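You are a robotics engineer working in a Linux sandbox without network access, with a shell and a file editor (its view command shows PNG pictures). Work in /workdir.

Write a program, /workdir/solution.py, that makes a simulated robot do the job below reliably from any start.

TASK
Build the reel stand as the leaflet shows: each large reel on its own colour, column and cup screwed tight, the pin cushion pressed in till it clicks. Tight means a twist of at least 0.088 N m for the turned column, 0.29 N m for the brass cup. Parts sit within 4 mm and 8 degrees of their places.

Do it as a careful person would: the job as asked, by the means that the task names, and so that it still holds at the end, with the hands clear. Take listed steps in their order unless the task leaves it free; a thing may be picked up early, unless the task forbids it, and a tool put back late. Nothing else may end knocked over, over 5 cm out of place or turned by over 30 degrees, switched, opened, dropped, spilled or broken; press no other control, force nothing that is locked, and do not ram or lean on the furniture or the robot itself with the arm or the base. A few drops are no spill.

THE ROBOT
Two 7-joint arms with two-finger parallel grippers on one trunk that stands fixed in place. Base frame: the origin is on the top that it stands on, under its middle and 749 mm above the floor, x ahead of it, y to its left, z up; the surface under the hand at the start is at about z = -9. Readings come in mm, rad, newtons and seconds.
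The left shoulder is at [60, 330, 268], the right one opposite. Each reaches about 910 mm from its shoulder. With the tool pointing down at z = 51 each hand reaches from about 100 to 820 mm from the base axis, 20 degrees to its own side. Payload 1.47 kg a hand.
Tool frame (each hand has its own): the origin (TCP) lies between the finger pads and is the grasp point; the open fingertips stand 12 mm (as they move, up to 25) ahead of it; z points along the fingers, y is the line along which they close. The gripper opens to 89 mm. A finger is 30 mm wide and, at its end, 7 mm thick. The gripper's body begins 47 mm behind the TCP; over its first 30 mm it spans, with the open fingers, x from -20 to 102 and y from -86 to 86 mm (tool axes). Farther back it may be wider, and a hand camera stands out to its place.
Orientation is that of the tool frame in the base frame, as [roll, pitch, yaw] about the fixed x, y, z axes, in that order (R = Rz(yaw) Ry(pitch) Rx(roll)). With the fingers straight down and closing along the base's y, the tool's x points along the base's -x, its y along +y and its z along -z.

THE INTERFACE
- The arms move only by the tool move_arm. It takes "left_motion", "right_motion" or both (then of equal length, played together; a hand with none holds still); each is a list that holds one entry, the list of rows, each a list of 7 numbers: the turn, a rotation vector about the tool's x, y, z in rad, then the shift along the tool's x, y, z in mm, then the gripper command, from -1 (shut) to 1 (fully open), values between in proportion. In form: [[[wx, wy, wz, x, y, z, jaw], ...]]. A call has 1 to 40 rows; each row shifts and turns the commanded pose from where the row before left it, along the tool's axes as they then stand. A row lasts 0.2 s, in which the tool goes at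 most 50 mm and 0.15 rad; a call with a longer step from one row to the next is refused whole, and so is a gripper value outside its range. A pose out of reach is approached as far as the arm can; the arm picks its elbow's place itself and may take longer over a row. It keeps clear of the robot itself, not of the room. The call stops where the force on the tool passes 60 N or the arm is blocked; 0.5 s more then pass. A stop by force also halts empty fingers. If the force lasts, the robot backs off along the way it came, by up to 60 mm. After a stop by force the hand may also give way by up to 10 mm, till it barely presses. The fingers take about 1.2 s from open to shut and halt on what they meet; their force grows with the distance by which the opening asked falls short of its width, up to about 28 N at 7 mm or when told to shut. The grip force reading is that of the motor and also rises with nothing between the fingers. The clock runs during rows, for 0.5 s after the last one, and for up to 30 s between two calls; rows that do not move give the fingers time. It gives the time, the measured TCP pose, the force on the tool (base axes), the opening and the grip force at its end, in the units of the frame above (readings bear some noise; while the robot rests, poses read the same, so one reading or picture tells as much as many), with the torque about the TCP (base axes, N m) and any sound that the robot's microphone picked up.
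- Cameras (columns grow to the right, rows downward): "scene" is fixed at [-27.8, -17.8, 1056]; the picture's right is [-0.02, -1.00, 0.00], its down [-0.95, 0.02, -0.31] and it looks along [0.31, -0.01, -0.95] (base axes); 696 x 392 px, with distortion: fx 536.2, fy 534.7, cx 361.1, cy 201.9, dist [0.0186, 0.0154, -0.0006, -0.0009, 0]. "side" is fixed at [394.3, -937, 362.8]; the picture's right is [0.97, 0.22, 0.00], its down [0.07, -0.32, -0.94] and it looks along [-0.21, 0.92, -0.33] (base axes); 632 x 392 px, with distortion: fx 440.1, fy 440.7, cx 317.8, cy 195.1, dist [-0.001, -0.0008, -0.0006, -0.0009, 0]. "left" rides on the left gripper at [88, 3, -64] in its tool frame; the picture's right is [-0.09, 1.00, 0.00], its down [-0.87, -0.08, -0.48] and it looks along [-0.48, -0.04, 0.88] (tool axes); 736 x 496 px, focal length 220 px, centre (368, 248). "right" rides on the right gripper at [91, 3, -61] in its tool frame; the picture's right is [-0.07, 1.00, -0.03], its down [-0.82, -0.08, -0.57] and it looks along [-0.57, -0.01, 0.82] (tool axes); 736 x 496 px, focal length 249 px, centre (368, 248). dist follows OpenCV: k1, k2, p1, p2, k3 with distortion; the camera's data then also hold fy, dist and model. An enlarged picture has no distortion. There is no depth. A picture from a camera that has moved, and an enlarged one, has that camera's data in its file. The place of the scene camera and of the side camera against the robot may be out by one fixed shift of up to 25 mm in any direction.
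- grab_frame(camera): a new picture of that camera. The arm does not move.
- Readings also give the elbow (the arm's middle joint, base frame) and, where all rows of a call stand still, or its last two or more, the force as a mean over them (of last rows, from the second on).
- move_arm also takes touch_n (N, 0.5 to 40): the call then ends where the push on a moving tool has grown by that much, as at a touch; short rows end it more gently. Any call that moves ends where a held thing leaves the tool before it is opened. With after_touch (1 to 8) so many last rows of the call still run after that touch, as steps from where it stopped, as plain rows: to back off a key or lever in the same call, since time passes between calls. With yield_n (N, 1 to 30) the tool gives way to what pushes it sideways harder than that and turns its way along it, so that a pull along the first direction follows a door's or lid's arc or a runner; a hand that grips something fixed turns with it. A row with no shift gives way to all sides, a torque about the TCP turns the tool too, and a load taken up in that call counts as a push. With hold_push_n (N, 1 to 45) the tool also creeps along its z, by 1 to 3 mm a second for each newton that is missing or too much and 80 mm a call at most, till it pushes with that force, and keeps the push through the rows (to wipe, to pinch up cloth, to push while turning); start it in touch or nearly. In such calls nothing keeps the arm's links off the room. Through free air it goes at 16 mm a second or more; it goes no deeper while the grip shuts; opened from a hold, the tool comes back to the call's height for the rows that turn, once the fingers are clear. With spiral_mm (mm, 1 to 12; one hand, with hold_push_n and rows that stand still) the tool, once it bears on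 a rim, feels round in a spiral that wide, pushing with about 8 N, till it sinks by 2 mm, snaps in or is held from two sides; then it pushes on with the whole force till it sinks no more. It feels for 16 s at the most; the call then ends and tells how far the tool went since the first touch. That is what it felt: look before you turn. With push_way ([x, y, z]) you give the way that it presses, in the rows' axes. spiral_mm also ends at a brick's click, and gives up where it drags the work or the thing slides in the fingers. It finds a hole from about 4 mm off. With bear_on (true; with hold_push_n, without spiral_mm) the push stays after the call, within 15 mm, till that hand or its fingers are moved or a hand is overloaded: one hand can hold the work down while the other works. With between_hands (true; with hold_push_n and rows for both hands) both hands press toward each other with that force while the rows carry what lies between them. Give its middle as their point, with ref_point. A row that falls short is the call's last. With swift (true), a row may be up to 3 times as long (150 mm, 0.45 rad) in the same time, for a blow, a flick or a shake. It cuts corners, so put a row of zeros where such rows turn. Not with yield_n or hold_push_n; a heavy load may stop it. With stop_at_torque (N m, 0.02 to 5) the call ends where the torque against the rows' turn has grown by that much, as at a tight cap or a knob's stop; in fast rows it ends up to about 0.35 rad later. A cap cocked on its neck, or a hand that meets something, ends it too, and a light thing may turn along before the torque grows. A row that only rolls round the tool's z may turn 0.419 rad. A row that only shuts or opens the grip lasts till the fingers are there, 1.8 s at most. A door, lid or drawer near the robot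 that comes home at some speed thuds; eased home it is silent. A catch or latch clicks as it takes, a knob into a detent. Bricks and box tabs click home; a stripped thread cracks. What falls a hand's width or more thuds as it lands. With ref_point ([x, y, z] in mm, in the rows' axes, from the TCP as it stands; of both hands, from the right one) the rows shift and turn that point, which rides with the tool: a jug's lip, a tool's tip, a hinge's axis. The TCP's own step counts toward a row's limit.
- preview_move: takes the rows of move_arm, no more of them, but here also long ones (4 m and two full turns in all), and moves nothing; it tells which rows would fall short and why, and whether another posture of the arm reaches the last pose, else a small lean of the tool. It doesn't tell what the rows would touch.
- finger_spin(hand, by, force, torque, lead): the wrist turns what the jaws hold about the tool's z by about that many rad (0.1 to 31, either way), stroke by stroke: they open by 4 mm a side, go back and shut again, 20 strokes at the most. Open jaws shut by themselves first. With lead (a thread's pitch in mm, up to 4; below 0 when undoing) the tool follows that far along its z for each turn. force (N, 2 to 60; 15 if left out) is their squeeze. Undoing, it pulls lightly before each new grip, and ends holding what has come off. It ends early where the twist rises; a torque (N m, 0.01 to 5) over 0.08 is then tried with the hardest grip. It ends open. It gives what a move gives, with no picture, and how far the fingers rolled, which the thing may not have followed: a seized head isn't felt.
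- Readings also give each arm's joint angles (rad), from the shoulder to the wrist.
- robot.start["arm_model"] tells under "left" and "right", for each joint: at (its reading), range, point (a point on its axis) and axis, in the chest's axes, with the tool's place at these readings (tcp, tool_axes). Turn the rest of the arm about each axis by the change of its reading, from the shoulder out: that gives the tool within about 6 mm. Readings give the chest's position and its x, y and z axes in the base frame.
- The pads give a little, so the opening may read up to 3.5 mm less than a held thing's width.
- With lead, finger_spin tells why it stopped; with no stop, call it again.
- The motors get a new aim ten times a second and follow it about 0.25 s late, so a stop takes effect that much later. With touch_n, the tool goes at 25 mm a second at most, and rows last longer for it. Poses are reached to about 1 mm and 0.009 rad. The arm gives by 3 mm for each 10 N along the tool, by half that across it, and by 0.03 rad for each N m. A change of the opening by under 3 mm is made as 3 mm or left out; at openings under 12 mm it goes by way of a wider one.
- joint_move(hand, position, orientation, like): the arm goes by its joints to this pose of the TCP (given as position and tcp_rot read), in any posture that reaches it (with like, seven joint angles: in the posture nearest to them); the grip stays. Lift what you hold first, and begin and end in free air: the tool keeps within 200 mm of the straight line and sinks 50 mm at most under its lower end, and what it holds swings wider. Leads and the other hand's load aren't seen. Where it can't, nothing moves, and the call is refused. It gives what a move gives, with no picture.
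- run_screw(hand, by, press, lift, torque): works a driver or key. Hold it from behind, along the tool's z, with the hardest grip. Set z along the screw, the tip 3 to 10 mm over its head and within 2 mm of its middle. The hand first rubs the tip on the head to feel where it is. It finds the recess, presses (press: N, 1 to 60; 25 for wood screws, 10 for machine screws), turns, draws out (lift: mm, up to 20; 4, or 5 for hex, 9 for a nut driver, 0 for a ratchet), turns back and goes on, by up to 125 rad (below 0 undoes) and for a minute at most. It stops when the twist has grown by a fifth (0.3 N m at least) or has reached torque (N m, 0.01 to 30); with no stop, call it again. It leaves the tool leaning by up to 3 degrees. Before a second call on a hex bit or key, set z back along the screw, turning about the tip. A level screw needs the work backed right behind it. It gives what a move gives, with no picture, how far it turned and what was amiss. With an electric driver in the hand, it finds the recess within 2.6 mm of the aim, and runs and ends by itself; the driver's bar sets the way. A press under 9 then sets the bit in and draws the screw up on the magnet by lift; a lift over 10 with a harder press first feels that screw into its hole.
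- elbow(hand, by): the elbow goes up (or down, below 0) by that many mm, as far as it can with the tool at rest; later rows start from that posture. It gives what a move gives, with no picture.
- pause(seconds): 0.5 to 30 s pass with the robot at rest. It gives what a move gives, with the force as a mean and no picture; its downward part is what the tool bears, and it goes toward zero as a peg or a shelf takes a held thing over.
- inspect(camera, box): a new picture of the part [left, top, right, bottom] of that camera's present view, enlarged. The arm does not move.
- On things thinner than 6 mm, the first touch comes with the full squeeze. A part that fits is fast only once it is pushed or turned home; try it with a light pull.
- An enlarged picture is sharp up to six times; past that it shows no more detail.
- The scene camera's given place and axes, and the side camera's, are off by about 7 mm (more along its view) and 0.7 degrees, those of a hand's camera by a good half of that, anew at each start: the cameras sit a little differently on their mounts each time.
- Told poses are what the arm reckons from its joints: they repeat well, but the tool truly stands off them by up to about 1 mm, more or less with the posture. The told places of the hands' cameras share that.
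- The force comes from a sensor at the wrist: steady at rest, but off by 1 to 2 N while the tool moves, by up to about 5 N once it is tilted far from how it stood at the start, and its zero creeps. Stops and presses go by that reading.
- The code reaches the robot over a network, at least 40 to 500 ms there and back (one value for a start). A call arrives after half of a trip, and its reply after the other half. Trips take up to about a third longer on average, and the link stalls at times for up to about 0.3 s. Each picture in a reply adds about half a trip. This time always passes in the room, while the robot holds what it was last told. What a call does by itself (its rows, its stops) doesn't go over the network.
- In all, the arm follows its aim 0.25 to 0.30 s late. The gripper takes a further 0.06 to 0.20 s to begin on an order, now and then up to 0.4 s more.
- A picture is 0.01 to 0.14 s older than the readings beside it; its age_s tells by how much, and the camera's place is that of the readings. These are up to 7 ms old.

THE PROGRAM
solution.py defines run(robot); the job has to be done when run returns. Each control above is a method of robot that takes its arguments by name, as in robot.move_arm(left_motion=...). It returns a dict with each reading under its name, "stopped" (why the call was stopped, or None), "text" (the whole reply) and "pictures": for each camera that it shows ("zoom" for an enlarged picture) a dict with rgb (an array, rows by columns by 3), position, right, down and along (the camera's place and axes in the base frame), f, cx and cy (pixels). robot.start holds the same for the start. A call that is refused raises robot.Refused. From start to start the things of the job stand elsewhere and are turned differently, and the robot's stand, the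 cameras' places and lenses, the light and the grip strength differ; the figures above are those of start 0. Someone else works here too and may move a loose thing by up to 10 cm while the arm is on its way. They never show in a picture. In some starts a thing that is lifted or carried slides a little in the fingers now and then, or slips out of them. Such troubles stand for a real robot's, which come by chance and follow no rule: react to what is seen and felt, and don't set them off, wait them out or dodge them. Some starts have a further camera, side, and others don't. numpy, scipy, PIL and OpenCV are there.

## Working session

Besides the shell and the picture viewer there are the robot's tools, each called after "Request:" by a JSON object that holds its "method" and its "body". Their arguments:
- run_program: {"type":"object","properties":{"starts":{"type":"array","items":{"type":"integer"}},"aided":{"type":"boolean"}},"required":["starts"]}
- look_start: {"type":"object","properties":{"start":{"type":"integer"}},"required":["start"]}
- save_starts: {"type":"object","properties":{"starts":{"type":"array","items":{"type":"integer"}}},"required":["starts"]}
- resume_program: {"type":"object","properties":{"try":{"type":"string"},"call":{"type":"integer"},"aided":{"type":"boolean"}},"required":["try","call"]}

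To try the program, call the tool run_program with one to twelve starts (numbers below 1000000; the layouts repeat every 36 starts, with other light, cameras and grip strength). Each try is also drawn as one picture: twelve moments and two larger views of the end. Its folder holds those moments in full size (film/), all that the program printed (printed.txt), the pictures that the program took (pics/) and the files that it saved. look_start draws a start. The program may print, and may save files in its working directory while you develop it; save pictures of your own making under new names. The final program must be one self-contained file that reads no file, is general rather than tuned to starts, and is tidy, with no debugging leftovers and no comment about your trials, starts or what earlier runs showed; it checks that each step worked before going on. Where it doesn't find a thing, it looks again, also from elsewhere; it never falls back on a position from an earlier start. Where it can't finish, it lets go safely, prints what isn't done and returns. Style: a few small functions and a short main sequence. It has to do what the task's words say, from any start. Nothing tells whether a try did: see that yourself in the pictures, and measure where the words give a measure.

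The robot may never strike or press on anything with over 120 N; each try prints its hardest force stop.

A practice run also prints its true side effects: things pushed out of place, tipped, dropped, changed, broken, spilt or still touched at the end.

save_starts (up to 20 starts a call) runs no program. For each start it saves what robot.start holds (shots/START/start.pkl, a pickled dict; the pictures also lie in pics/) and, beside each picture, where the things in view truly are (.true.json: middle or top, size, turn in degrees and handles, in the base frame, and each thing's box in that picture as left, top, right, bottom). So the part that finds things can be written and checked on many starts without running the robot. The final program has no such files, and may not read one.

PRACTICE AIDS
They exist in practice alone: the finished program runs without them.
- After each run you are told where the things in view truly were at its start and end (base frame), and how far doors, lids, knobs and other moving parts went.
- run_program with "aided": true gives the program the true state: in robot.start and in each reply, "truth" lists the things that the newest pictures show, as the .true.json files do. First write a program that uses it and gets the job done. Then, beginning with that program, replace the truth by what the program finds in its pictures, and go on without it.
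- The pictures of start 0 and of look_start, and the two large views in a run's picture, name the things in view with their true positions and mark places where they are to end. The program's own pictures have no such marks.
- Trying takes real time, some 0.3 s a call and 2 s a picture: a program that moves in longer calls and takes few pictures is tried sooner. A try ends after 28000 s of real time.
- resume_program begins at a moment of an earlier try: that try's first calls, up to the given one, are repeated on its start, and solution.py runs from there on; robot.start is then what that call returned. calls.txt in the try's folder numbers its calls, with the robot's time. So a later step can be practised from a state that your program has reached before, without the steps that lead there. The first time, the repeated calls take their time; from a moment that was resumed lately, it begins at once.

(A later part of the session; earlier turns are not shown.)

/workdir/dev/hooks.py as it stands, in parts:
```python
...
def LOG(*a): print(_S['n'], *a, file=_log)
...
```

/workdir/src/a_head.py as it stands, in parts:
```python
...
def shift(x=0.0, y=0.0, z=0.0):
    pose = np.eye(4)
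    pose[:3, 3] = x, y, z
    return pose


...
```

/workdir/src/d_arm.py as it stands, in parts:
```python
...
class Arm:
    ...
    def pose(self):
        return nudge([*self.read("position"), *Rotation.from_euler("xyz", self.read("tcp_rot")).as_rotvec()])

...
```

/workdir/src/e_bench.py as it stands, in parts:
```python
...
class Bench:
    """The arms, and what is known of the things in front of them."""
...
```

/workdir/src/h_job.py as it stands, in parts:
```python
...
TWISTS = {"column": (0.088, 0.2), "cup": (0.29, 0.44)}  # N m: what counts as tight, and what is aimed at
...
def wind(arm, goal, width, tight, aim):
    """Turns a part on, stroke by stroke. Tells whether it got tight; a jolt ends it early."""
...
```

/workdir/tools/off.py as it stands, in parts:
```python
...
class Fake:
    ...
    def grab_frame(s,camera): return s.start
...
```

View /workdir/runs/055_start352/film.png

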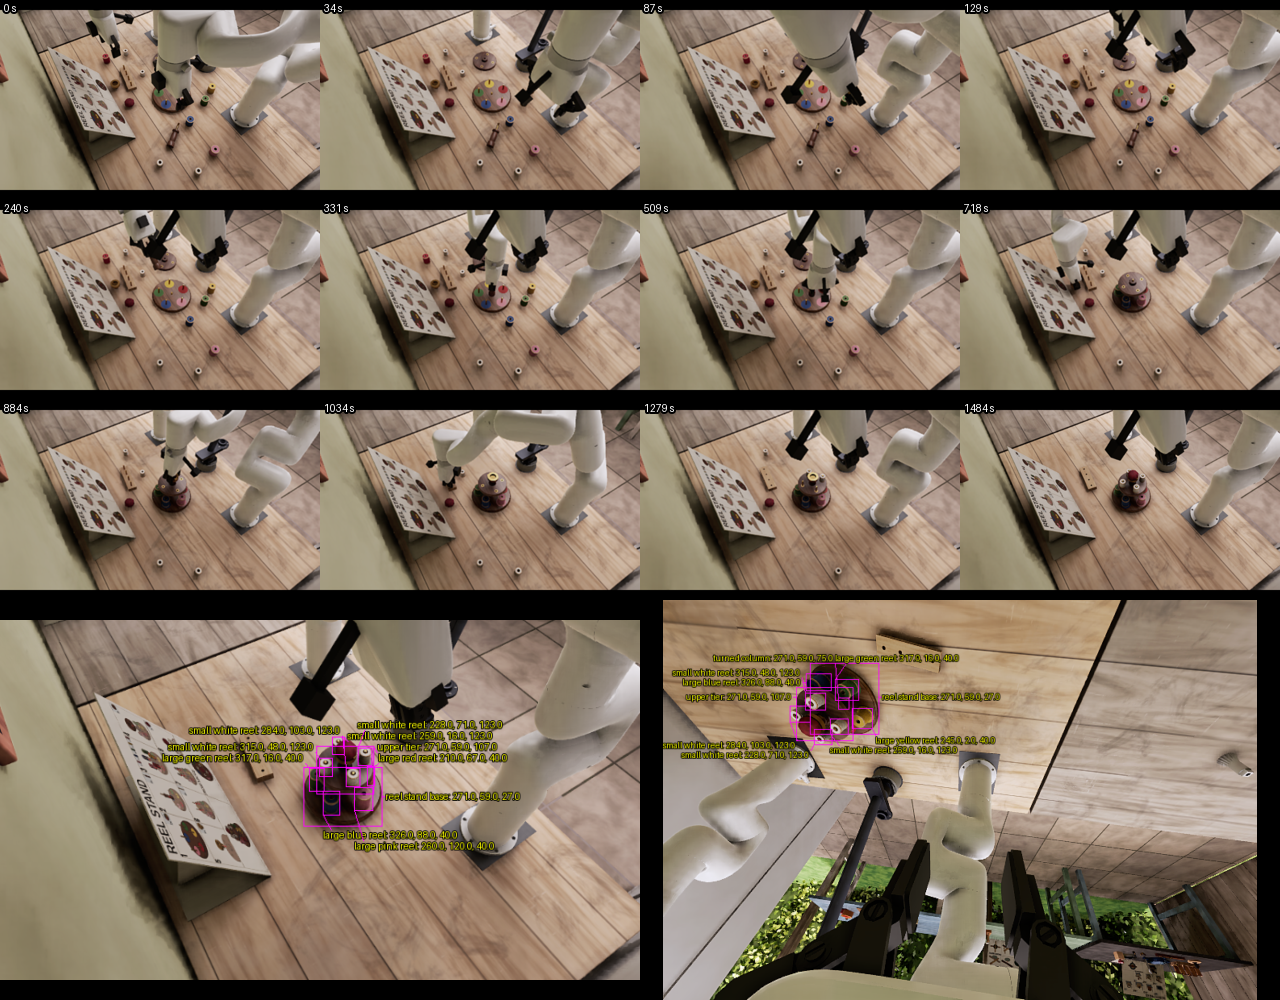

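```bash
cd /workdir; cat > dev/re352.py <<'E'

def run(robot):
    b = _S['bench'] = Bench(robot); arm = min(b.arms, key=lambda a: a.pose[2, 3])
    def yaws(): return [(t['name'][:6], t['yaw'], t['centre'][2]) for t in robot.grab_frame(camera=arm.name)['truth'] if any(k in t['name'] for k in ('tier', 'base', 'column', 'cup'))]
    _press = Arm.press; n = [0]
    def press(self, force, *a, **k):
        r = _press(self, force, *a, **k); n[0] += 1
        if force > 5 and n[0] % 3 == 0: LOG(yaws())
        return r
    Arm.press = press
    LOG(yaws())
    print(wind(arm, shift(z=-70) @ arm.pose, 45.6, *TWISTS['cup'])); LOG(yaws())
E
tools/mk dev/hooks.py dev/re352.py; sed -n '424,432p' runs/055_start352/calls.txt | tr '\n' ';'; for s in "352 429 624" "352 150 247" "351 489 636" "351 154 258"; do set -- $s; awk -v a=$2 -v b=$3 '$1>=a-1&&$1<=b{if(p)printf "%.1f ",$2-p; p=$2}' runs/055_start$1/calls.txt; echo; echo; done
```

```text
1574 /workdir/solution.py
424 752.5 s joint_move;425 755.1 s joint_move;426 756.1 s move_arm;427 756.4 s preview_move;428 756.6 s inspect;429 758.5 s move_arm;430 763.5 s move_arm;431 764.6 s move_arm;432 768.4 s move_arm;1.9 5.0 1.1 3.8 1.0 2.2 1.2 1.2 1.2 1.3 1.3 1.2 1.3 1.2 1.3 1.2 1.2 1.2 1.3 1.2 1.3 1.2 1.2 1.3 1.2 1.4 1.3 1.2 1.2 1.3 1.2 1.2 1.3 1.8 5.0 1.0 1.0 1.1 2.1 1.3 1.2 1.3 1.2 1.2 1.2 1.3 1.2 1.3 1.1 1.3 1.2 1.2 1.3 1.2 1.2 1.2 1.3 1.2 1.2 1.2 1.2 1.3 1.3 1.1 1.2 1.3 1.2 1.2 1.2 1.2 1.3 1.2 1.2 1.2 1.2 1.2 1.2 1.3 1.2 1.2 1.2 1.2 1.2 1.2 1.3 5.0 1.1 1.0 1.0 2.2 1.3 1.2 1.2 1.2 1.3 1.2 1.2 1.2 1.3 1.2 1.2 1.2 1.2 1.2 1.3 1.2 1.2 1.2 1.2 1.2 1.3 1.3 1.2 1.2 1.2 1.2 1.2 1.2 1.2 1.3 1.2 1.2 1.2 1.3 1.3 1.2 1.3 1.2 1.2 1.3 1.2 1.2 1.2 1.2 1.2 1.2 1.3 1.2 1.2 1.2 1.2 1.3 1.1 1.3 1.2 1.3 1.2 1.2 1.2 1.3 1.2 1.3 1.2 1.2 1.2 1.3 1.2 1.2 1.2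 1.2 1.2 1.2 1.3 1.2 1.4 5.0 1.1 1.0 1.0 2.2 1.2 1.2 1.2 1.3 1.2 1.2 1.2 1.3 1.2 1.3 1.2 1.2 1.2 1.3 1.2 1.2 1.2 1.2 1.2 1.2 1.3 1.2 1.2 1.9 2.0 0.3 

1.6 5.0 1.0 3.6 1.0 1.5 1.2 1.3 1.2 1.2 1.3 1.2 1.2 1.3 1.2 1.2 1.2 1.3 1.2 1.2 1.2 1.2 1.2 1.3 1.2 1.2 1.4 5.1 1.0 1.0 1.1 1.7 1.2 1.3 1.3 1.2 1.2 1.3 1.2 1.2 1.3 1.2 1.2 1.2 1.2 1.3 1.2 1.4 1.2 1.2 1.4 1.2 1.4 5.0 1.0 1.1 1.0 1.6 1.3 1.2 1.2 1.2 1.2 1.3 1.1 1.2 1.3 1.2 1.2 1.2 1.2 1.2 1.2 1.3 1.2 1.2 1.3 1.2 1.9 5.0 1.1 1.0 1.0 1.6 1.2 1.3 1.2 1.3 1.2 1.2 1.3 1.2 1.2 1.2 1.2 1.9 2.0 0.2 

2.0 5.0 1.0 3.6 1.1 2.1 1.2 1.2 1.2 1.1 1.3 1.2 1.2 1.2 1.2 1.3 1.2 1.2 1.2 1.2 1.2 1.2 1.3 1.2 1.3 1.2 1.8 5.1 1.0 1.0 1.0 1.9 1.2 1.2 1.3 1.2 1.2 1.1 1.3 1.1 1.3 1.2 1.2 1.2 1.2 1.2 1.2 1.3 1.1 1.3 1.2 1.2 1.2 1.2 1.4 5.0 1.0 1.0 1.0 2.1 1.2 1.2 1.2 1.2 1.3 1.2 1.2 1.2 1.3 1.3 1.3 1.2 1.2 1.2 1.2 1.2 1.3 1.2 1.2 1.2 1.4 5.0 0.9 1.0 1.1 2.1 1.2 1.3 1.1 1.3 1.2 1.2 1.2 1.2 1.2 1.2 1.2 1.2 1.2 1.2 1.1 1.2 1.3 1.2 1.1 1.2 1.3 1.2 1.2 1.2 1.3 1.2 1.2 1.2 1.2 1.2 1.2 1.2 1.2 1.2 1.2 1.1 1.3 1.1 1.2 1.2 1.2 1.3 1.2 1.3 1.2 1.1 1.2 1.2 1.2 1.2 1.2 1.2 1.2 1.2 1.3 1.2 1.2 1.2 1.2 1.8 2.0 0.3 

1.6 4.9 1.1 3.8 1.0 1.5 1.3 1.2 1.2 1.2 1.2 1.2 1.2 1.3 1.2 1.2 1.2 1.2 1.2 1.2 1.2 1.2 1.2 1.2 1.2 1.2 1.9 4.9 1.0 1.0 1.1 1.6 1.3 1.2 1.1 1.2 1.2 1.2 1.2 1.2 1.3 1.2 1.2 1.2 1.2 1.3 1.2 1.5 1.2 1.2 1.2 1.2 1.8 5.0 1.0 1.1 1.0 1.4 1.2 1.3 1.2 1.2 1.2 1.3 1.2 1.2 1.2 1.2 1.3 1.2 1.1 1.2 1.2 1.2 1.2 1.2 1.2 1.2 1.4 5.0 1.1 1.0 1.0 1.6 1.2 1.3 1.2 1.2 1.2 1.2 1.2 1.2 1.1 1.3 1.1 1.3 1.2 1.3 1.2 1.2 1.2 1.2 1.9 2.0 0.3 
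```

Request:
{"method": "resume_program", "body": {"try": "055_start352", "call": 428, "aided": true}}

```text
start 352: the program ran to its end; ended at 1031 s after 239 calls; force stops 0; side effects: the hand isn't clear of rs cup; picture: runs/056_start352/film.png
truly, at the start (base frame, mm): reel stand base middle [270.0, 60.0, 27.0], turned -97.0 degrees; large red reel middle [426.0, -314.0, 21.0], turned 69.0 degrees; large yellow reel middle [94.0, 144.0, 21.0], turned 32.0 degrees; large green reel middle [167.0, 179.0, 21.0], turned 100.0 degrees; large blue reel middle [291.0, 222.0, 21.0], turned 131.0 degrees; large pink reel middle [293.0, 382.0, 21.0], turned -110.0 degrees; upper tier middle [171.0, -140.0, 13.0], turned 36.0 degrees; brass pin middle [403.0, -92.0, 27.0], turned -97.0 degrees; small white reel middle [501.0, 298.0, 14.0], turned -136.0 degrees; brass pin middle [396.0, -128.0, 27.0], turned 114.0 degrees; small white reel middle [397.0, 407.0, 14.0], turned -11.0 degrees; brass pin middle [388.0, -165.0, 27.0], turned -121.0 degrees; small white reel middle [317.0, -128.0, 14.0], turned -119.0 degrees; brass pin middle [381.0, -202.0, 27.0], turned -89.0 degrees; small white reel middle [314.0, -304.0, 14.0], turned 178.0 degrees; turned column middle [380.0, 232.0, 14.0], turned -163.0 degrees
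truly, at the end (base frame, mm): reel stand base middle [271.0, 59.0, 27.0], turned -97.0 degrees; large red reel middle [210.0, 67.0, 40.0], turned 116.0 degrees; large yellow reel middle [245.0, 2.0, 40.0], turned -118.0 degrees; large green reel middle [317.0, 16.0, 40.0], turned 139.0 degrees; large blue reel middle [326.0, 88.0, 40.0], turned 130.0 degrees; large pink reel middle [260.0, 120.0, 40.0], turned -177.0 degrees; upper tier middle [271.0, 58.0, 107.0], turned 77.0 degrees; brass pin middle [403.0, -92.0, 27.0], turned -97.0 degrees; small white reel middle [501.0, 298.0, 14.0], turned -136.0 degrees; brass pin middle [396.0, -128.0, 27.0], turned 114.0 degrees; small white reel middle [397.0, 407.0, 14.0], turned -11.0 degrees; brass pin middle [388.0, -165.0, 27.0], turned -121.0 degrees; small white reel middle [317.0, -128.0, 14.0], turned -119.0 degrees; brass pin middle [381.0, -202.0, 27.0], turned -89.0 degrees; small white reel middle [314.0, -304.0, 14.0], turned 178.0 degrees; turned column middle [271.0, 59.0, 75.0], turned -61.0 degrees
True
```

```bash
cd /workdir; tools/mk; cat runs/056_start352/log.txt | sed 's/  */ /g; s/np.float64//g; s/ o [0-9.]* g [0-9.]*//' | awk '/\[\(/{gsub(/[()\x27]/,""); print; next} NR%3==0 || /took|stroke/' | cut -c1-130 | head -150
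```

```text
1471 /workdir/solution.py
2 [reel s, -97.0, 27.0, upper , 83.0, 107.0, turned, -61.0, 75.0]
8 took 44.8 of 45.6 off [ 0.1 0.1 -0.6]
9 l p [270.6, 59.8, 166.6] j7 2.283 F [-3.1, 3.0, 8.9] Tz 0.04 
11 [reel s, -97.0, 27.0, upper , 83.0, 107.0, turned, -61.0, 75.0]
14 l p [270.6, 59.7, 166.5] j7 1.868 F [-3.2, 3.5, 9.7] Tz 0.03 
14 [reel s, -97.0, 27.0, upper , 83.0, 107.0, turned, -61.0, 75.0]
16 l p [270.3, 59.8, 166.4] j7 1.333 F [-1.2, 1.3, 3.3] Tz 0.03 
19 l p [270.5, 59.9, 166.6] j7 1.007 F [-2.1, 2.3, 7.3] Tz 0.03 
22 l p [270.5, 60.0, 166.4] j7 0.473 F [-2.1, 2.6, 7.9] Tz 0.03 
23 [reel s, -97.0, 27.0, upper , 83.0, 107.0, turned, -61.0, 75.0]
24 l p [270.3, 60.1, 166.4] j7 0.183 F [-0.4, 0.9, 2.8] Tz 0.04 
26 [reel s, -97.0, 27.0, upper , 83.0, 107.0, turned, -61.0, 75.0]
29 l p [270.6, 60.0, 166.2] j7 -0.648 F [-2.2, 2.4, 5.4] Tz 0.03 
32 l p [270.5, 59.9, 166.1] j7 -1.438 F [-1.0, 3.3, 5.4] Tz 0.03 
35 l p [270.5, 59.6, 165.6] j7 -2.258 F [-0.7, 2.2, 2.9] Tz 0.04 
38 l p [270.6, 59.6, 165.6] j7 -2.37 F [-2.7, 3.5, 7.4] Tz 0.03 
38 [reel s, -97.0, 27.0, upper , 83.0, 107.0, turned, -61.0, 75.0]
39 stroke twist 0.05
45 took 45.6 of 45.6 off [-0. 0.1 0.4]
47 l p [270.7, 59.5, 165.2] j7 2.035 F [-2.4, 3.1, 6.8] Tz 0.03 
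47 [reel s, -97.0, 27.0, upper , 83.0, 107.0, turned, -61.0, 75.0]
49 l p [270.6, 59.5, 165.1] j7 1.74 F [-1.4, 1.3, 2.7] Tz 0.04 
50 [reel s, -97.0, 27.0, upper , 83.0, 107.0, turned, -61.0, 75.0]
51 l p [270.7, 59.4, 165.1] j7 1.672 F [-2.5, 3.3, 7.4] Tz 0.04 
53 [reel s, -97.0, 27.0, upper , 83.0, 107.0, turned, -61.0, 75.0]
56 l p [270.6, 59.3, 165.0] j7 1.499 F [-3.1, 3.4, 7.4] Tz 0.04 
56 [reel s, -97.0, 27.0, upper , 83.0, 107.0, turned, -61.0, 75.0]
58 l p [270.6, 59.3, 165.0] j7 1.429 F [-3.0, 3.3, 7.5] Tz 0.04 
59 [reel s, -97.0, 27.0, upper , 83.0, 107.0, turned, -61.0, 75.0]
60 l p [270.6, 59.3, 165.0] j7 1.361 F [-3.1, 3.4, 7.4] Tz 0.05 
62 [reel s, -97.0, 27.0, upper , 83.0, 107.0, turned, -61.0, 75.0]
65 l p [270.6, 59.3, 165.0] j7 1.196 F [-3.0, 3.6, 7.4] Tz 0.03 
65 [reel s, -97.0, 27.0, upper , 83.0, 107.0, turned, -61.0, 75.0]
67 l p [270.6, 59.4, 164.9] j7 1.122 F [-2.9, 3.0, 7.6] Tz 0.01 
68 [reel s, -97.0, 27.0, upper , 83.0, 107.0, turned, -61.0, 75.0]
69 l p [270.6, 59.3, 164.9] j7 1.054 F [-2.9, 3.8, 7.7] Tz 0.04 
71 [reel s, -97.0, 27.0, upper , 83.0, 107.0, turned, -61.0, 75.0]
74 l p [270.5, 59.4, 164.8] j7 0.452 F [-3.5, 4.4, 9.5] Tz 0.04 
74 [reel s, -97.0, 27.0, upper , 83.0, 107.0, turned, -61.0, 75.0]
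76 l p [270.5, 59.4, 164.8] j7 0.386 F [-2.9, 3.7, 7.6] Tz 0.03 
77 [reel s, -97.0, 27.0, upper , 83.0, 107.0, turned, -61.0, 75.0]
78 l p [270.4, 59.5, 164.7] j7 0.094 F [-0.5, 2.0, 2.5] Tz 0.03 
81 l p [270.6, 59.7, 164.6] j7 -0.696 F [-0.8, 1.4, 2.9] Tz 0.03 
83 [reel s, -97.0, 27.0, upper , 83.0, 107.0, turned, -61.0, 75.0]
86 l p [270.8, 59.5, 164.4] j7 -1.583 F [-0.8, 2.0, 2.9] Tz 0.03 
89 l p [270.7, 59.4, 164.3] j7 -2.417 F [2.4, -0.2, 2.3] Tz 0.01 
90 stroke twist 0.060000000000000005
96 took 45.6 of 45.6 off [ 0.4 0.1 -0.6]
98 [reel s, -97.0, 27.0, upper , 83.0, 107.0, turned, -61.0, 75.0]
101 l p [271.0, 59.4, 164.8] j7 1.97 F [-3.0, 3.2, 7.1] Tz 0.03 
101 [reel s, -97.0, 27.0, upper , 83.0, 107.0, turned, -61.0, 75.0]
103 l p [271.0, 59.4, 164.8] j7 1.901 F [-3.0, 4.1, 7.5] Tz 0.03 
104 [reel s, -97.0, 27.0, upper , 83.0, 107.0, turned, -61.0, 75.0]
105 l p [271.0, 59.4, 164.8] j7 1.831 F [-2.6, 3.5, 7.1] Tz 0.02 
107 [reel s, -97.0, 27.0, upper , 83.0, 107.0, turned, -61.0, 75.0]
110 l p [271.1, 59.3, 164.7] j7 1.445 F [-2.1, 3.0, 7.7] Tz 0.02 
110 [reel s, -97.0, 27.0, upper , 83.0, 107.0, turned, -61.0, 75.0]
112 l p [271.1, 59.3, 164.7] j7 1.155 F [-1.0, 1.9, 2.5] Tz 0.03 
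113 [reel s, -97.0, 27.0, upper , 83.0, 107.0, turned, -61.0, 75.0]
114 l p [271.0, 59.3, 164.6] j7 1.087 F [-0.4, 2.1, 6.5] Tz 0.03 
116 [reel s, -97.0, 27.0, upper , 83.0, 107.0, turned, -61.0, 75.0]
119 l p [271.1, 59.2, 164.6] j7 0.92 F [-1.1, 3.1, 8.9] Tz 0.03 
119 [reel s, -97.0, 27.0, upper , 83.0, 107.0, turned, -61.0, 75.0]
121 l p [271.0, 59.2, 164.6] j7 0.852 F [-0.5, 1.8, 6.1] Tz 0.03 
122 [reel s, -97.0, 27.0, upper , 83.0, 107.0, turned, -61.0, 75.0]
123 l p [271.0, 59.2, 164.6] j7 0.782 F [0.3, 1.9, 6.3] Tz 0.03 
125 [reel s, -97.0, 27.0, upper , 83.0, 107.0, turned, -61.0, 75.0]
128 l p [271.1, 59.1, 164.6] j7 0.611 F [-1.3, 2.8, 8.6] Tz 0.03 
128 [reel s, -97.0, 27.0, upper , 83.0, 107.0, turned, -61.0, 75.0]
130 l p [271.1, 59.1, 164.5] j7 0.538 F [-0.9, 2.6, 8.5] Tz 0.04 
131 [reel s, -97.0, 27.0, upper , 83.0, 107.0, turned, -61.0, 75.0]
132 l p [271.1, 59.0, 164.6] j7 0.473 F [0.0, 1.9, 6.1] Tz 0.03 
134 [reel s, -97.0, 27.0, upper , 83.0, 107.0, turned, -61.0, 75.0]
137 l p [271.2, 58.9, 164.6] j7 0.298 F [-0.6, 2.7, 8.7] Tz 0.02 
137 [reel s, -97.0, 27.0, upper , 83.0, 107.0, turned, -61.0, 75.0]
139 l p [271.2, 58.8, 164.6] j7 -0.003 F [1.1, 0.7, 2.9] Tz 0.03 
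140 [reel s, -97.0, 27.0, upper , 83.0, 107.0, turned, -61.0, 75.0]
141 l p [271.2, 58.8, 164.5] j7 -0.073 F [-0.5, 2.3, 8.6] Tz 0.03 
143 [reel s, -97.0, 27.0, upper , 83.0, 107.0, turned, -61.0, 75.0]
146 l p [271.1, 58.8, 164.5] j7 -0.49 F [0.1, 1.2, 3.9] Tz 0.03 
149 l p [271.1, 58.7, 164.4] j7 -0.597 F [-0.8, 3.3, 8.2] Tz 0.02 
149 [reel s, -97.0, 27.0, upper , 83.0, 107.0, turned, -61.0, 75.0]
151 l p [270.8, 58.7, 164.3] j7 -1.15 F [1.7, 1.2, 3.4] Tz 0.02 
154 l p [270.8, 58.7, 164.2] j7 -1.981 F [-1.4, 3.0, 4.6] Tz 0.03 
155 [reel s, -97.0, 27.0, upper , 83.0, 107.0, turned, -61.0, 75.0]
156 l p [270.7, 58.7, 164.1] j7 -2.058 F [-0.9, 3.3, 8.0] Tz 0.03 
158 [reel s, -97.0, 27.0, upper , 83.0, 107.0, turned, -61.0, 75.0]
160 stroke twist 0.06
166 took 44.5 of 45.6 off [ 0.3 -0.1 0.6]
167 [reel s, -97.0, 27.0, upper , 83.0, 107.0, turned, -61.0, 75.0]
170 l p [270.9, 59.0, 163.4] j7 2.047 F [-0.4, 2.5, 8.8] Tz 0.03 
170 [reel s, -97.0, 27.0, upper , 83.0, 107.0, turned, -61.0, 75.0]
172 l p [271.0, 59.0, 163.4] j7 1.984 F [-0.4, 2.1, 8.7] Tz 0.02 
173 [reel s, -97.0, 27.0, upper , 83.0, 107.0, turned, -61.0, 75.0]
174 l p [271.0, 59.0, 163.4] j7 1.913 F [-0.4, 2.2, 8.6] Tz 0.03 
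176 [reel s, -97.0, 27.0, upper , 83.0, 107.0, turned, -61.0, 75.0]
179 l p [270.9, 59.0, 163.3] j7 1.525 F [1.3, 1.3, 3.6] Tz 0.02 
182 l p [271.0, 58.8, 163.2] j7 0.979 F [-0.7, 2.5, 9.0] Tz 0.06 
182 [reel s, -97.0, 27.0, upper , 83.0, 107.0, turned, -61.0, 75.0]
184 l p [271.0, 58.8, 163.0] j7 0.908 F [-0.8, 2.8, 9.0] Tz 0.03 
185 [reel s, -97.0, 27.0, upper , 91.0, 107.0, turned, -47.0, 75.0]
186 l p [271.0, 58.8, 163.0] j7 0.84 F [-0.1, 2.5, 8.7] Tz 0.05 
188 [reel s, -97.0, 27.0, upper , 85.0, 107.0, turned, -53.0, 75.0]
191 l p [271.2, 58.9, 163.0] j7 0.661 F [-0.9, 2.6, 8.7] Tz 0.06 
191 [reel s, -97.0, 27.0, upper , 78.0, 107.0, turned, -60.0, 75.0]
192 stroke twist 0.44
193 [reel s, -97.0, 27.0, upper , 77.0, 107.0, turned, -61.0, 75.0]
```

```bash
cd /workdir; awk '$1>=176' runs/056_start352/log.txt | sed 's/  */ /g; s/np.float64//g' | cut -c1-130; tail -22 runs/056_start352/calls.txt | tr '\n' ';'; echo; for s in 332 336 335; do awk '/PART cup/{p=1} /PART pin/{p=0} p' runs/054_start$s/log.txt | grep -B14 -m1 "stroke twist 0.[1-9]" | sed 's/  */ /g' | awk '{printf "%s j%s T%s|",$6,$8,$14}'; echo; done
```

```text
176 l p [270.9, 59.0, 163.3] j7 1.848 F [0.3, 1.5, 6.6] Tz 0.03 o 44.5 g 27.5 
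176 [('reel s', -97.0, 27.0), ('upper ', 83.0, 107.0), ('turned', -61.0, 75.0)]
177 l p [271.0, 58.9, 163.3] j7 1.812 F [-1.1, 2.6, 8.5] Tz 0.02 o 44.5 g 27.6 
178 l p [271.0, 58.9, 163.3] j7 1.777 F [-0.2, 2.1, 8.5] Tz 0.02 o 44.5 g 27.6 
179 l p [270.9, 59.0, 163.3] j7 1.525 F [1.3, 1.3, 3.6] Tz 0.02 o 44.5 g 27.4 
180 l p [270.9, 59.0, 163.2] j7 1.272 F [0.6, 0.7, 3.6] Tz 0.02 o 44.5 g 27.4 
181 l p [270.9, 59.0, 163.2] j7 1.016 F [1.2, 0.9, 3.7] Tz 0.04 o 44.5 g 27.5 
182 l p [271.0, 58.8, 163.2] j7 0.979 F [-0.7, 2.5, 9.0] Tz 0.06 o 44.5 g 27.5 
182 [('reel s', -97.0, 27.0), ('upper ', 83.0, 107.0), ('turned', -61.0, 75.0)]
183 l p [270.9, 58.9, 163.0] j7 0.942 F [0.4, 1.7, 6.4] Tz -0.06 o 44.5 g 27.2 
184 l p [271.0, 58.8, 163.0] j7 0.908 F [-0.8, 2.8, 9.0] Tz 0.03 o 44.5 g 27.5 
185 l p [271.1, 58.8, 163.0] j7 0.869 F [-1.0, 3.5, 8.7] Tz 0.04 o 44.5 g 28.0 
185 [('reel s', -97.0, 27.0), ('upper ', 91.0, 107.0), ('turned', -47.0, 75.0)]
186 l p [271.0, 58.8, 163.0] j7 0.84 F [-0.1, 2.5, 8.7] Tz 0.05 o 44.5 g 27.6 
187 l p [271.0, 58.8, 163.0] j7 0.803 F [-0.7, 2.7, 8.5] Tz 0.05 o 44.5 g 27.4 
188 l p [271.3, 58.9, 163.0] j7 0.77 F [-1.1, 3.1, 8.8] Tz 0.06 o 44.5 g 27.0 
188 [('reel s', -97.0, 27.0), ('upper ', 85.0, 107.0), ('turned', -53.0, 75.0)]
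189 l p [271.2, 58.9, 163.0] j7 0.733 F [0.3, 2.4, 6.8] Tz 0.07 o 44.5 g 27.6 
190 l p [271.2, 58.9, 163.0] j7 0.7 F [0.4, 2.4, 6.3] Tz 0.07 o 44.5 g 27.5 
191 l p [271.2, 58.9, 163.0] j7 0.661 F [-0.9, 2.6, 8.7] Tz 0.06 o 44.5 g 27.5 
191 [('reel s', -97.0, 27.0), ('upper ', 78.0, 107.0), ('turned', -60.0, 75.0)]
192 l p [271.4, 58.9, 163.0] j7 0.641 F [-1.9, 2.4, 8.2] Tz 0.42 o 44.5 g 27.6 
192 stroke twist 0.44
193 [('reel s', -97.0, 27.0), ('upper ', 77.0, 107.0), ('turned', -61.0, 75.0)]
646 1008.1 s move_arm;647 1009.3 s move_arm;648 1010.5 s move_arm;649 1011.8 s move_arm;650 1013.0 s move_arm;651 1014.2 s move_arm;652 1014.5 s grab_frame;653 1015.8 s move_arm;654 1017.1 s move_arm;655 1018.3 s move_arm;656 1018.6 s grab_frame;657 1020.0 s move_arm;658 1021.3 s move_arm;659 1022.5 s move_arm;660 1022.8 s grab_frame;661 1024.2 s move_arm;662 1025.4 s move_arm;663 1026.7 s move_arm;664 1027.0 s grab_frame;665 1028.5 s move_arm;666 1030.3 s move_arm;667 1030.6 s grab_frame;
off j-0.6 T|153.7] j-2.496 T0.03|153.7] j-2.454 T0.03|153.7] j-2.159 T0.02|153.7] j-1.859 T0.03|153.7] j-1.564 T0.02|153.6] j-1.276 T0.23|153.6] j-1.236 T0.28|153.6] j-1.196 T0.3|153.6] j-1.161 T0.35|153.5] j-1.122 T0.44|153.4] j-1.084 T0.35|153.3] j-1.045 T0.36|153.2] j-1.009 T0.45| j T|
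 j T|off j0.4 T|167.5] j2.066 T0.03|167.5] j2.035 T0.03|167.4] j1.78 T0.01|167.3] j1.522 T0.02|167.3] j1.267 T0.03|167.2] j1.016 T0.02|167.2] j0.756 T0.03|167.1] j0.497 T0.02|167.0] j0.234 T0.02|167.0] j-0.033 T0.02|166.9] j-0.298 T0.03|166.9] j-0.552 T0.47| j T|
141.7] j-0.222 T0.0|141.6] j0.082 T0.01|141.5] j0.384 T0.01|141.5] j0.686 T0.01|141.4] j0.983 T0.02|141.4] j1.279 T0.02|141.4] j1.581 T0.02|141.4] j1.881 T0.01|141.3] j2.18 T0.0|141.2] j2.477 T0.04|141.2] j2.519 T0.04|141.2] j2.559 T0.07|141.2] j2.595 T0.09|141.2] j2.634 T0.14| j T|
```

```bash
cd /workdir; cat src/h_job.py; cat dev/re352.py; ls runs | tail -20
```

```text
# ---------------------------------------------------------------- fastening

TWISTS = {"column": (0.088, 0.2), "cup": (0.29, 0.44)}  # N m: what counts as tight, and what is aimed at


def reach_over(bench, part, tool, gap):
    """Brings the handier arm straight over a part on the stand. Gives it and its pose down on the part."""
    options = [(arm, pointing(place(bench.seat(part) @ tool), arm.outward(place(bench.base.pose)) + pi))
               for arm in bench.arms]
    arm, goal = hover(bench, [(effort(bench, arm, goal, gap, part) + norm(place(arm.pose - goal)) / 50, arm, goal)
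                              for arm, goal in options], f"the {part.name}")
    look_at_stand(bench, arm, part)
    return arm, shift(*place(bench.seat(part) @ tool) - place(goal)) @ goal


def square_tier(bench):
    """Looks whether the loose tier still has a hole over the red reel; if not, shut fingers drag it round."""
    tier = bench.deck
    for _ in range(4):
        arm, _ = reach_over(bench, tier, shift(z=72 * bench.scale + TIP), 0)
        seen = locate(bench, arm, tier)
        if bench.in_place(tier, seen, 5):
            return
        deck = np.multiply((46, 0, 15), bench.scale) + [0, 0, TIP]
        tools = [seen @ turn(z=spin + pi / 4) @ pointing(deck, way * pi / 2) for spin in around(4) for way in (-1, 1)]
        arm, tool = hover(bench, [(effort(bench, arm, tool, 0, tier), arm, tool) for tool in tools], "the tier")
        arm.grip(0)
        arm.move(shift(z=-4) @ tool, 3, touch_n=2)
        arm.press(3, 12, bearing((inv(tier.pose) @ seen)[:, 0]) / 12, ref_point=place(inv(arm.pose) @ seen).tolist())
        arm.move(HOVER @ arm.pose, 12)
    raise Failed("the tier is not in line with the red reel")


def jolted(arm, pose):
    return abs(arm.pose[2, 3] - pose[2, 3]) > 2.5


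def stroke(arm, start, zero, aim):
    """Turns the gripped part on till the wrist or the thread is at its end. Gives the most twist that it bore.

    The push keeps the base from turning along.
    """
    twists = [0.05]  # so that it begins slowly
    while arm.roll_left() > 0.2 and max(twists) < aim and not jolted(arm, start):
        force, spin = (8, 0.02) if max(twists[-2:]) > 0.04 else (4, 0.15)
        arm.press(force, 2, spin)
        twists.append(arm.read("ft_torque")[2] - zero)
        if max(twists[-6:]) < max(twists) > aim / 2:  # the pads are slipping
            break
    return max(twists)


def wind(arm, goal, width, tight, aim):
    """Turns a part on, stroke by stroke. Tells whether it got tight; a jolt ends it early."""
    arm.grip(width + PLAY)
    for _ in range(8):
        back = arm.roll_left() - 5.5
        arm.play([[0, 0, back / 16, 0, 0, 0]] * 16 + [[0] * 6] * 5)
        zero = arm.read("ft_torque")[2]
        take(arm, pointing(place(goal), bearing(-arm.pose[:, 0])), width)
        twist = stroke(arm, goal, zero, aim)
        upset, goal = jolted(arm, goal), arm.pose
        arm.grip(width + PLAY)
        if upset or twist > tight + 0.04:
            return not upset
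    return False


def screw(bench, part, tight, aim):
    tool, width = grasp(part, 0)
    for _ in range(3):
        if bench.built[-1].name == "tier":
            square_tier(bench)
        arm, goal = reach_over(bench, part, shift(z=part.proud) @ tool, width + PLAY)
        done = wind(arm, goal, width, tight, aim)
        arm.move(HOVER @ arm.pose, 12)
        if done:
            return arm
    raise Failed(f"the {part.name} does not get tight")


def nip_up(bench):
    """Work on the tier can ease the column's thread; a twist on the cup's rim draws it tight again."""
    cup = next(thing for thing in bench.built if thing.name == "cup")
    screw(bench, replace(cup, waist=0.7 * cup.height, proud=0), *TWISTS["column"])


def press_home(bench, part, told):
    """Presses on the part with shut fingers, harder each time, till it has clicked."""
    def clicked():
        return any("snap" in text or "click" in text for text in bench.link.told[told:])

    arm, goal = reach_over(bench, part, shift(z=part.height + TIP), 0)
    arm.grip(0)
    for force in (25, 45, 45):
        arm.move(shift(z=-4) @ goal, 3, touch_n=4)
        arm.press(force, 12)
        arm.move(HOVER @ goal, 12)
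        if clicked():
            return arm
    raise Failed(f"the {part.name} does not click")


# ---------------------------------------------------------------- the job

def draw_in(arm):
    """Takes the elbow away from a wall at the side, and the hand away from the leaflet ahead."""
    if abs(arm.read("elbow")[1]) > ROOM - 30:
        arm.link("elbow", hand=arm.name, by=100)
    arm.move(shift(min(0, 420 - arm.pose[0, 3]), 0, max(0, 300 - arm.pose[2, 3])) @ arm.pose)


def clear_hands(bench):
    """Frees both hands, puts down what they hold, and takes them out of the way."""
    for arm in bench.arms:
        if arm.load is None or arm.read("opening") < 2:
            arm.load = None
            release(arm)
    for arm in sorted(bench.arms, key=lambda arm: (bool(arm.load), arm.side * arm.pose[1, 3])):
        if arm.pose[2, 3] < 400:
            arm.move(HOVER @ arm.pose if arm.pose[2, 2] < -0.8 else arm.pose @ shift(z=-70), 12)
        if arm.load:
            set_down(bench, arm)
        park(bench, arm)


def add_part(bench, part):
    """Puts the next part on the stand; after a mishap it takes stock and tries again."""
    told, bench.misses, bench.tried = len(bench.link.told), [], []
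    for attempt in range(9):
        try:
            if attempt or part.pose is None:
                clear_hands(bench)
                survey(bench)
            if part.pose is None:
                raise Failed(f"the {part.name} is not to be seen")
            if not bench.in_place(part, part.pose, 8):
                if part.name == "column" and attempt < 4:
                    clear_round_stand(bench)
                if part.host == "cup":
                    nip_up(bench)
                arm = fetch(bench, part)
                insert(bench, arm)
            else:
                bench.misses.append(part.middle)
                arm, _ = reach_over(bench, part, shift(z=130), 0)
                check_seated(bench, arm, part, part.proud)
            if part.name in TWISTS:
                arm = screw(bench, part, *TWISTS[part.name])
            elif part.proud:
                arm = press_home(bench, part, told)
            return check_seated(bench, arm, part)
        except Failed as mishap:
            print(f"{part.name}: {mishap}")
    raise Failed(f"the {part.name} could not be fitted")


def review(bench):
    """Looks at the small reels once more; any that has come off is to be fitted anew."""
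    for part in [part for part in bench.built if part.name == "small reel"]:
        try:
            check_seated(bench, reach_over(bench, part, shift(z=100), 0)[0], part)
        except Failed:
            bench.built.remove(part)
            bench.loose.append(replace(part, pose=None))


def build(bench):
    while bench.loose:
        add_part(bench, bench.loose[0])
        bench.tick_off()


def run(robot):
    bench = Bench(robot)
    try:
        for arm in bench.arms:
            with suppress(Failed):
                draw_in(arm)
        build(bench)
        review(bench)
        build(bench)
        print("The reel stand is built.")
    except Failed as reason:
        print(f"Stopped, as {reason}. Not done: {', '.join(part.name for part in bench.loose)}.")
    try:
        clear_hands(bench)
    except Failed as reason:
        print(f"The hands could not be cleared: {reason}.")

def run(robot):
    b = _S['bench'] = Bench(robot); arm = min(b.arms, key=lambda a: a.pose[2, 3])
    def yaws(): return [(t['name'][:6], t['yaw'], t['centre'][2]) for t in robot.grab_frame(camera=arm.name)['truth'] if any(k in t['name'] for k in ('tier', 'base', 'column', 'cup'))]
    _press = Arm.press; n = [0]
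    def press(self, force, *a, **k):
        r = _press(self, force, *a, **k); n[0] += 1
        if force > 5 and n[0] % 3 == 0: LOG(yaws())
        return r
    Arm.press = press
    LOG(yaws())
    print(wind(arm, shift(z=-70) @ arm.pose, 45.6, *TWISTS['cup'])); LOG(yaws())
053_start328
054_start328
054_start332
054_start333
054_start335
054_start336
054_start337
054_start343
054_start344
055_start347
055_start349
055_start350
055_start351
055_start352
055_start355
055_start356
055_start357
055_start360
055_start364
056_start352
```

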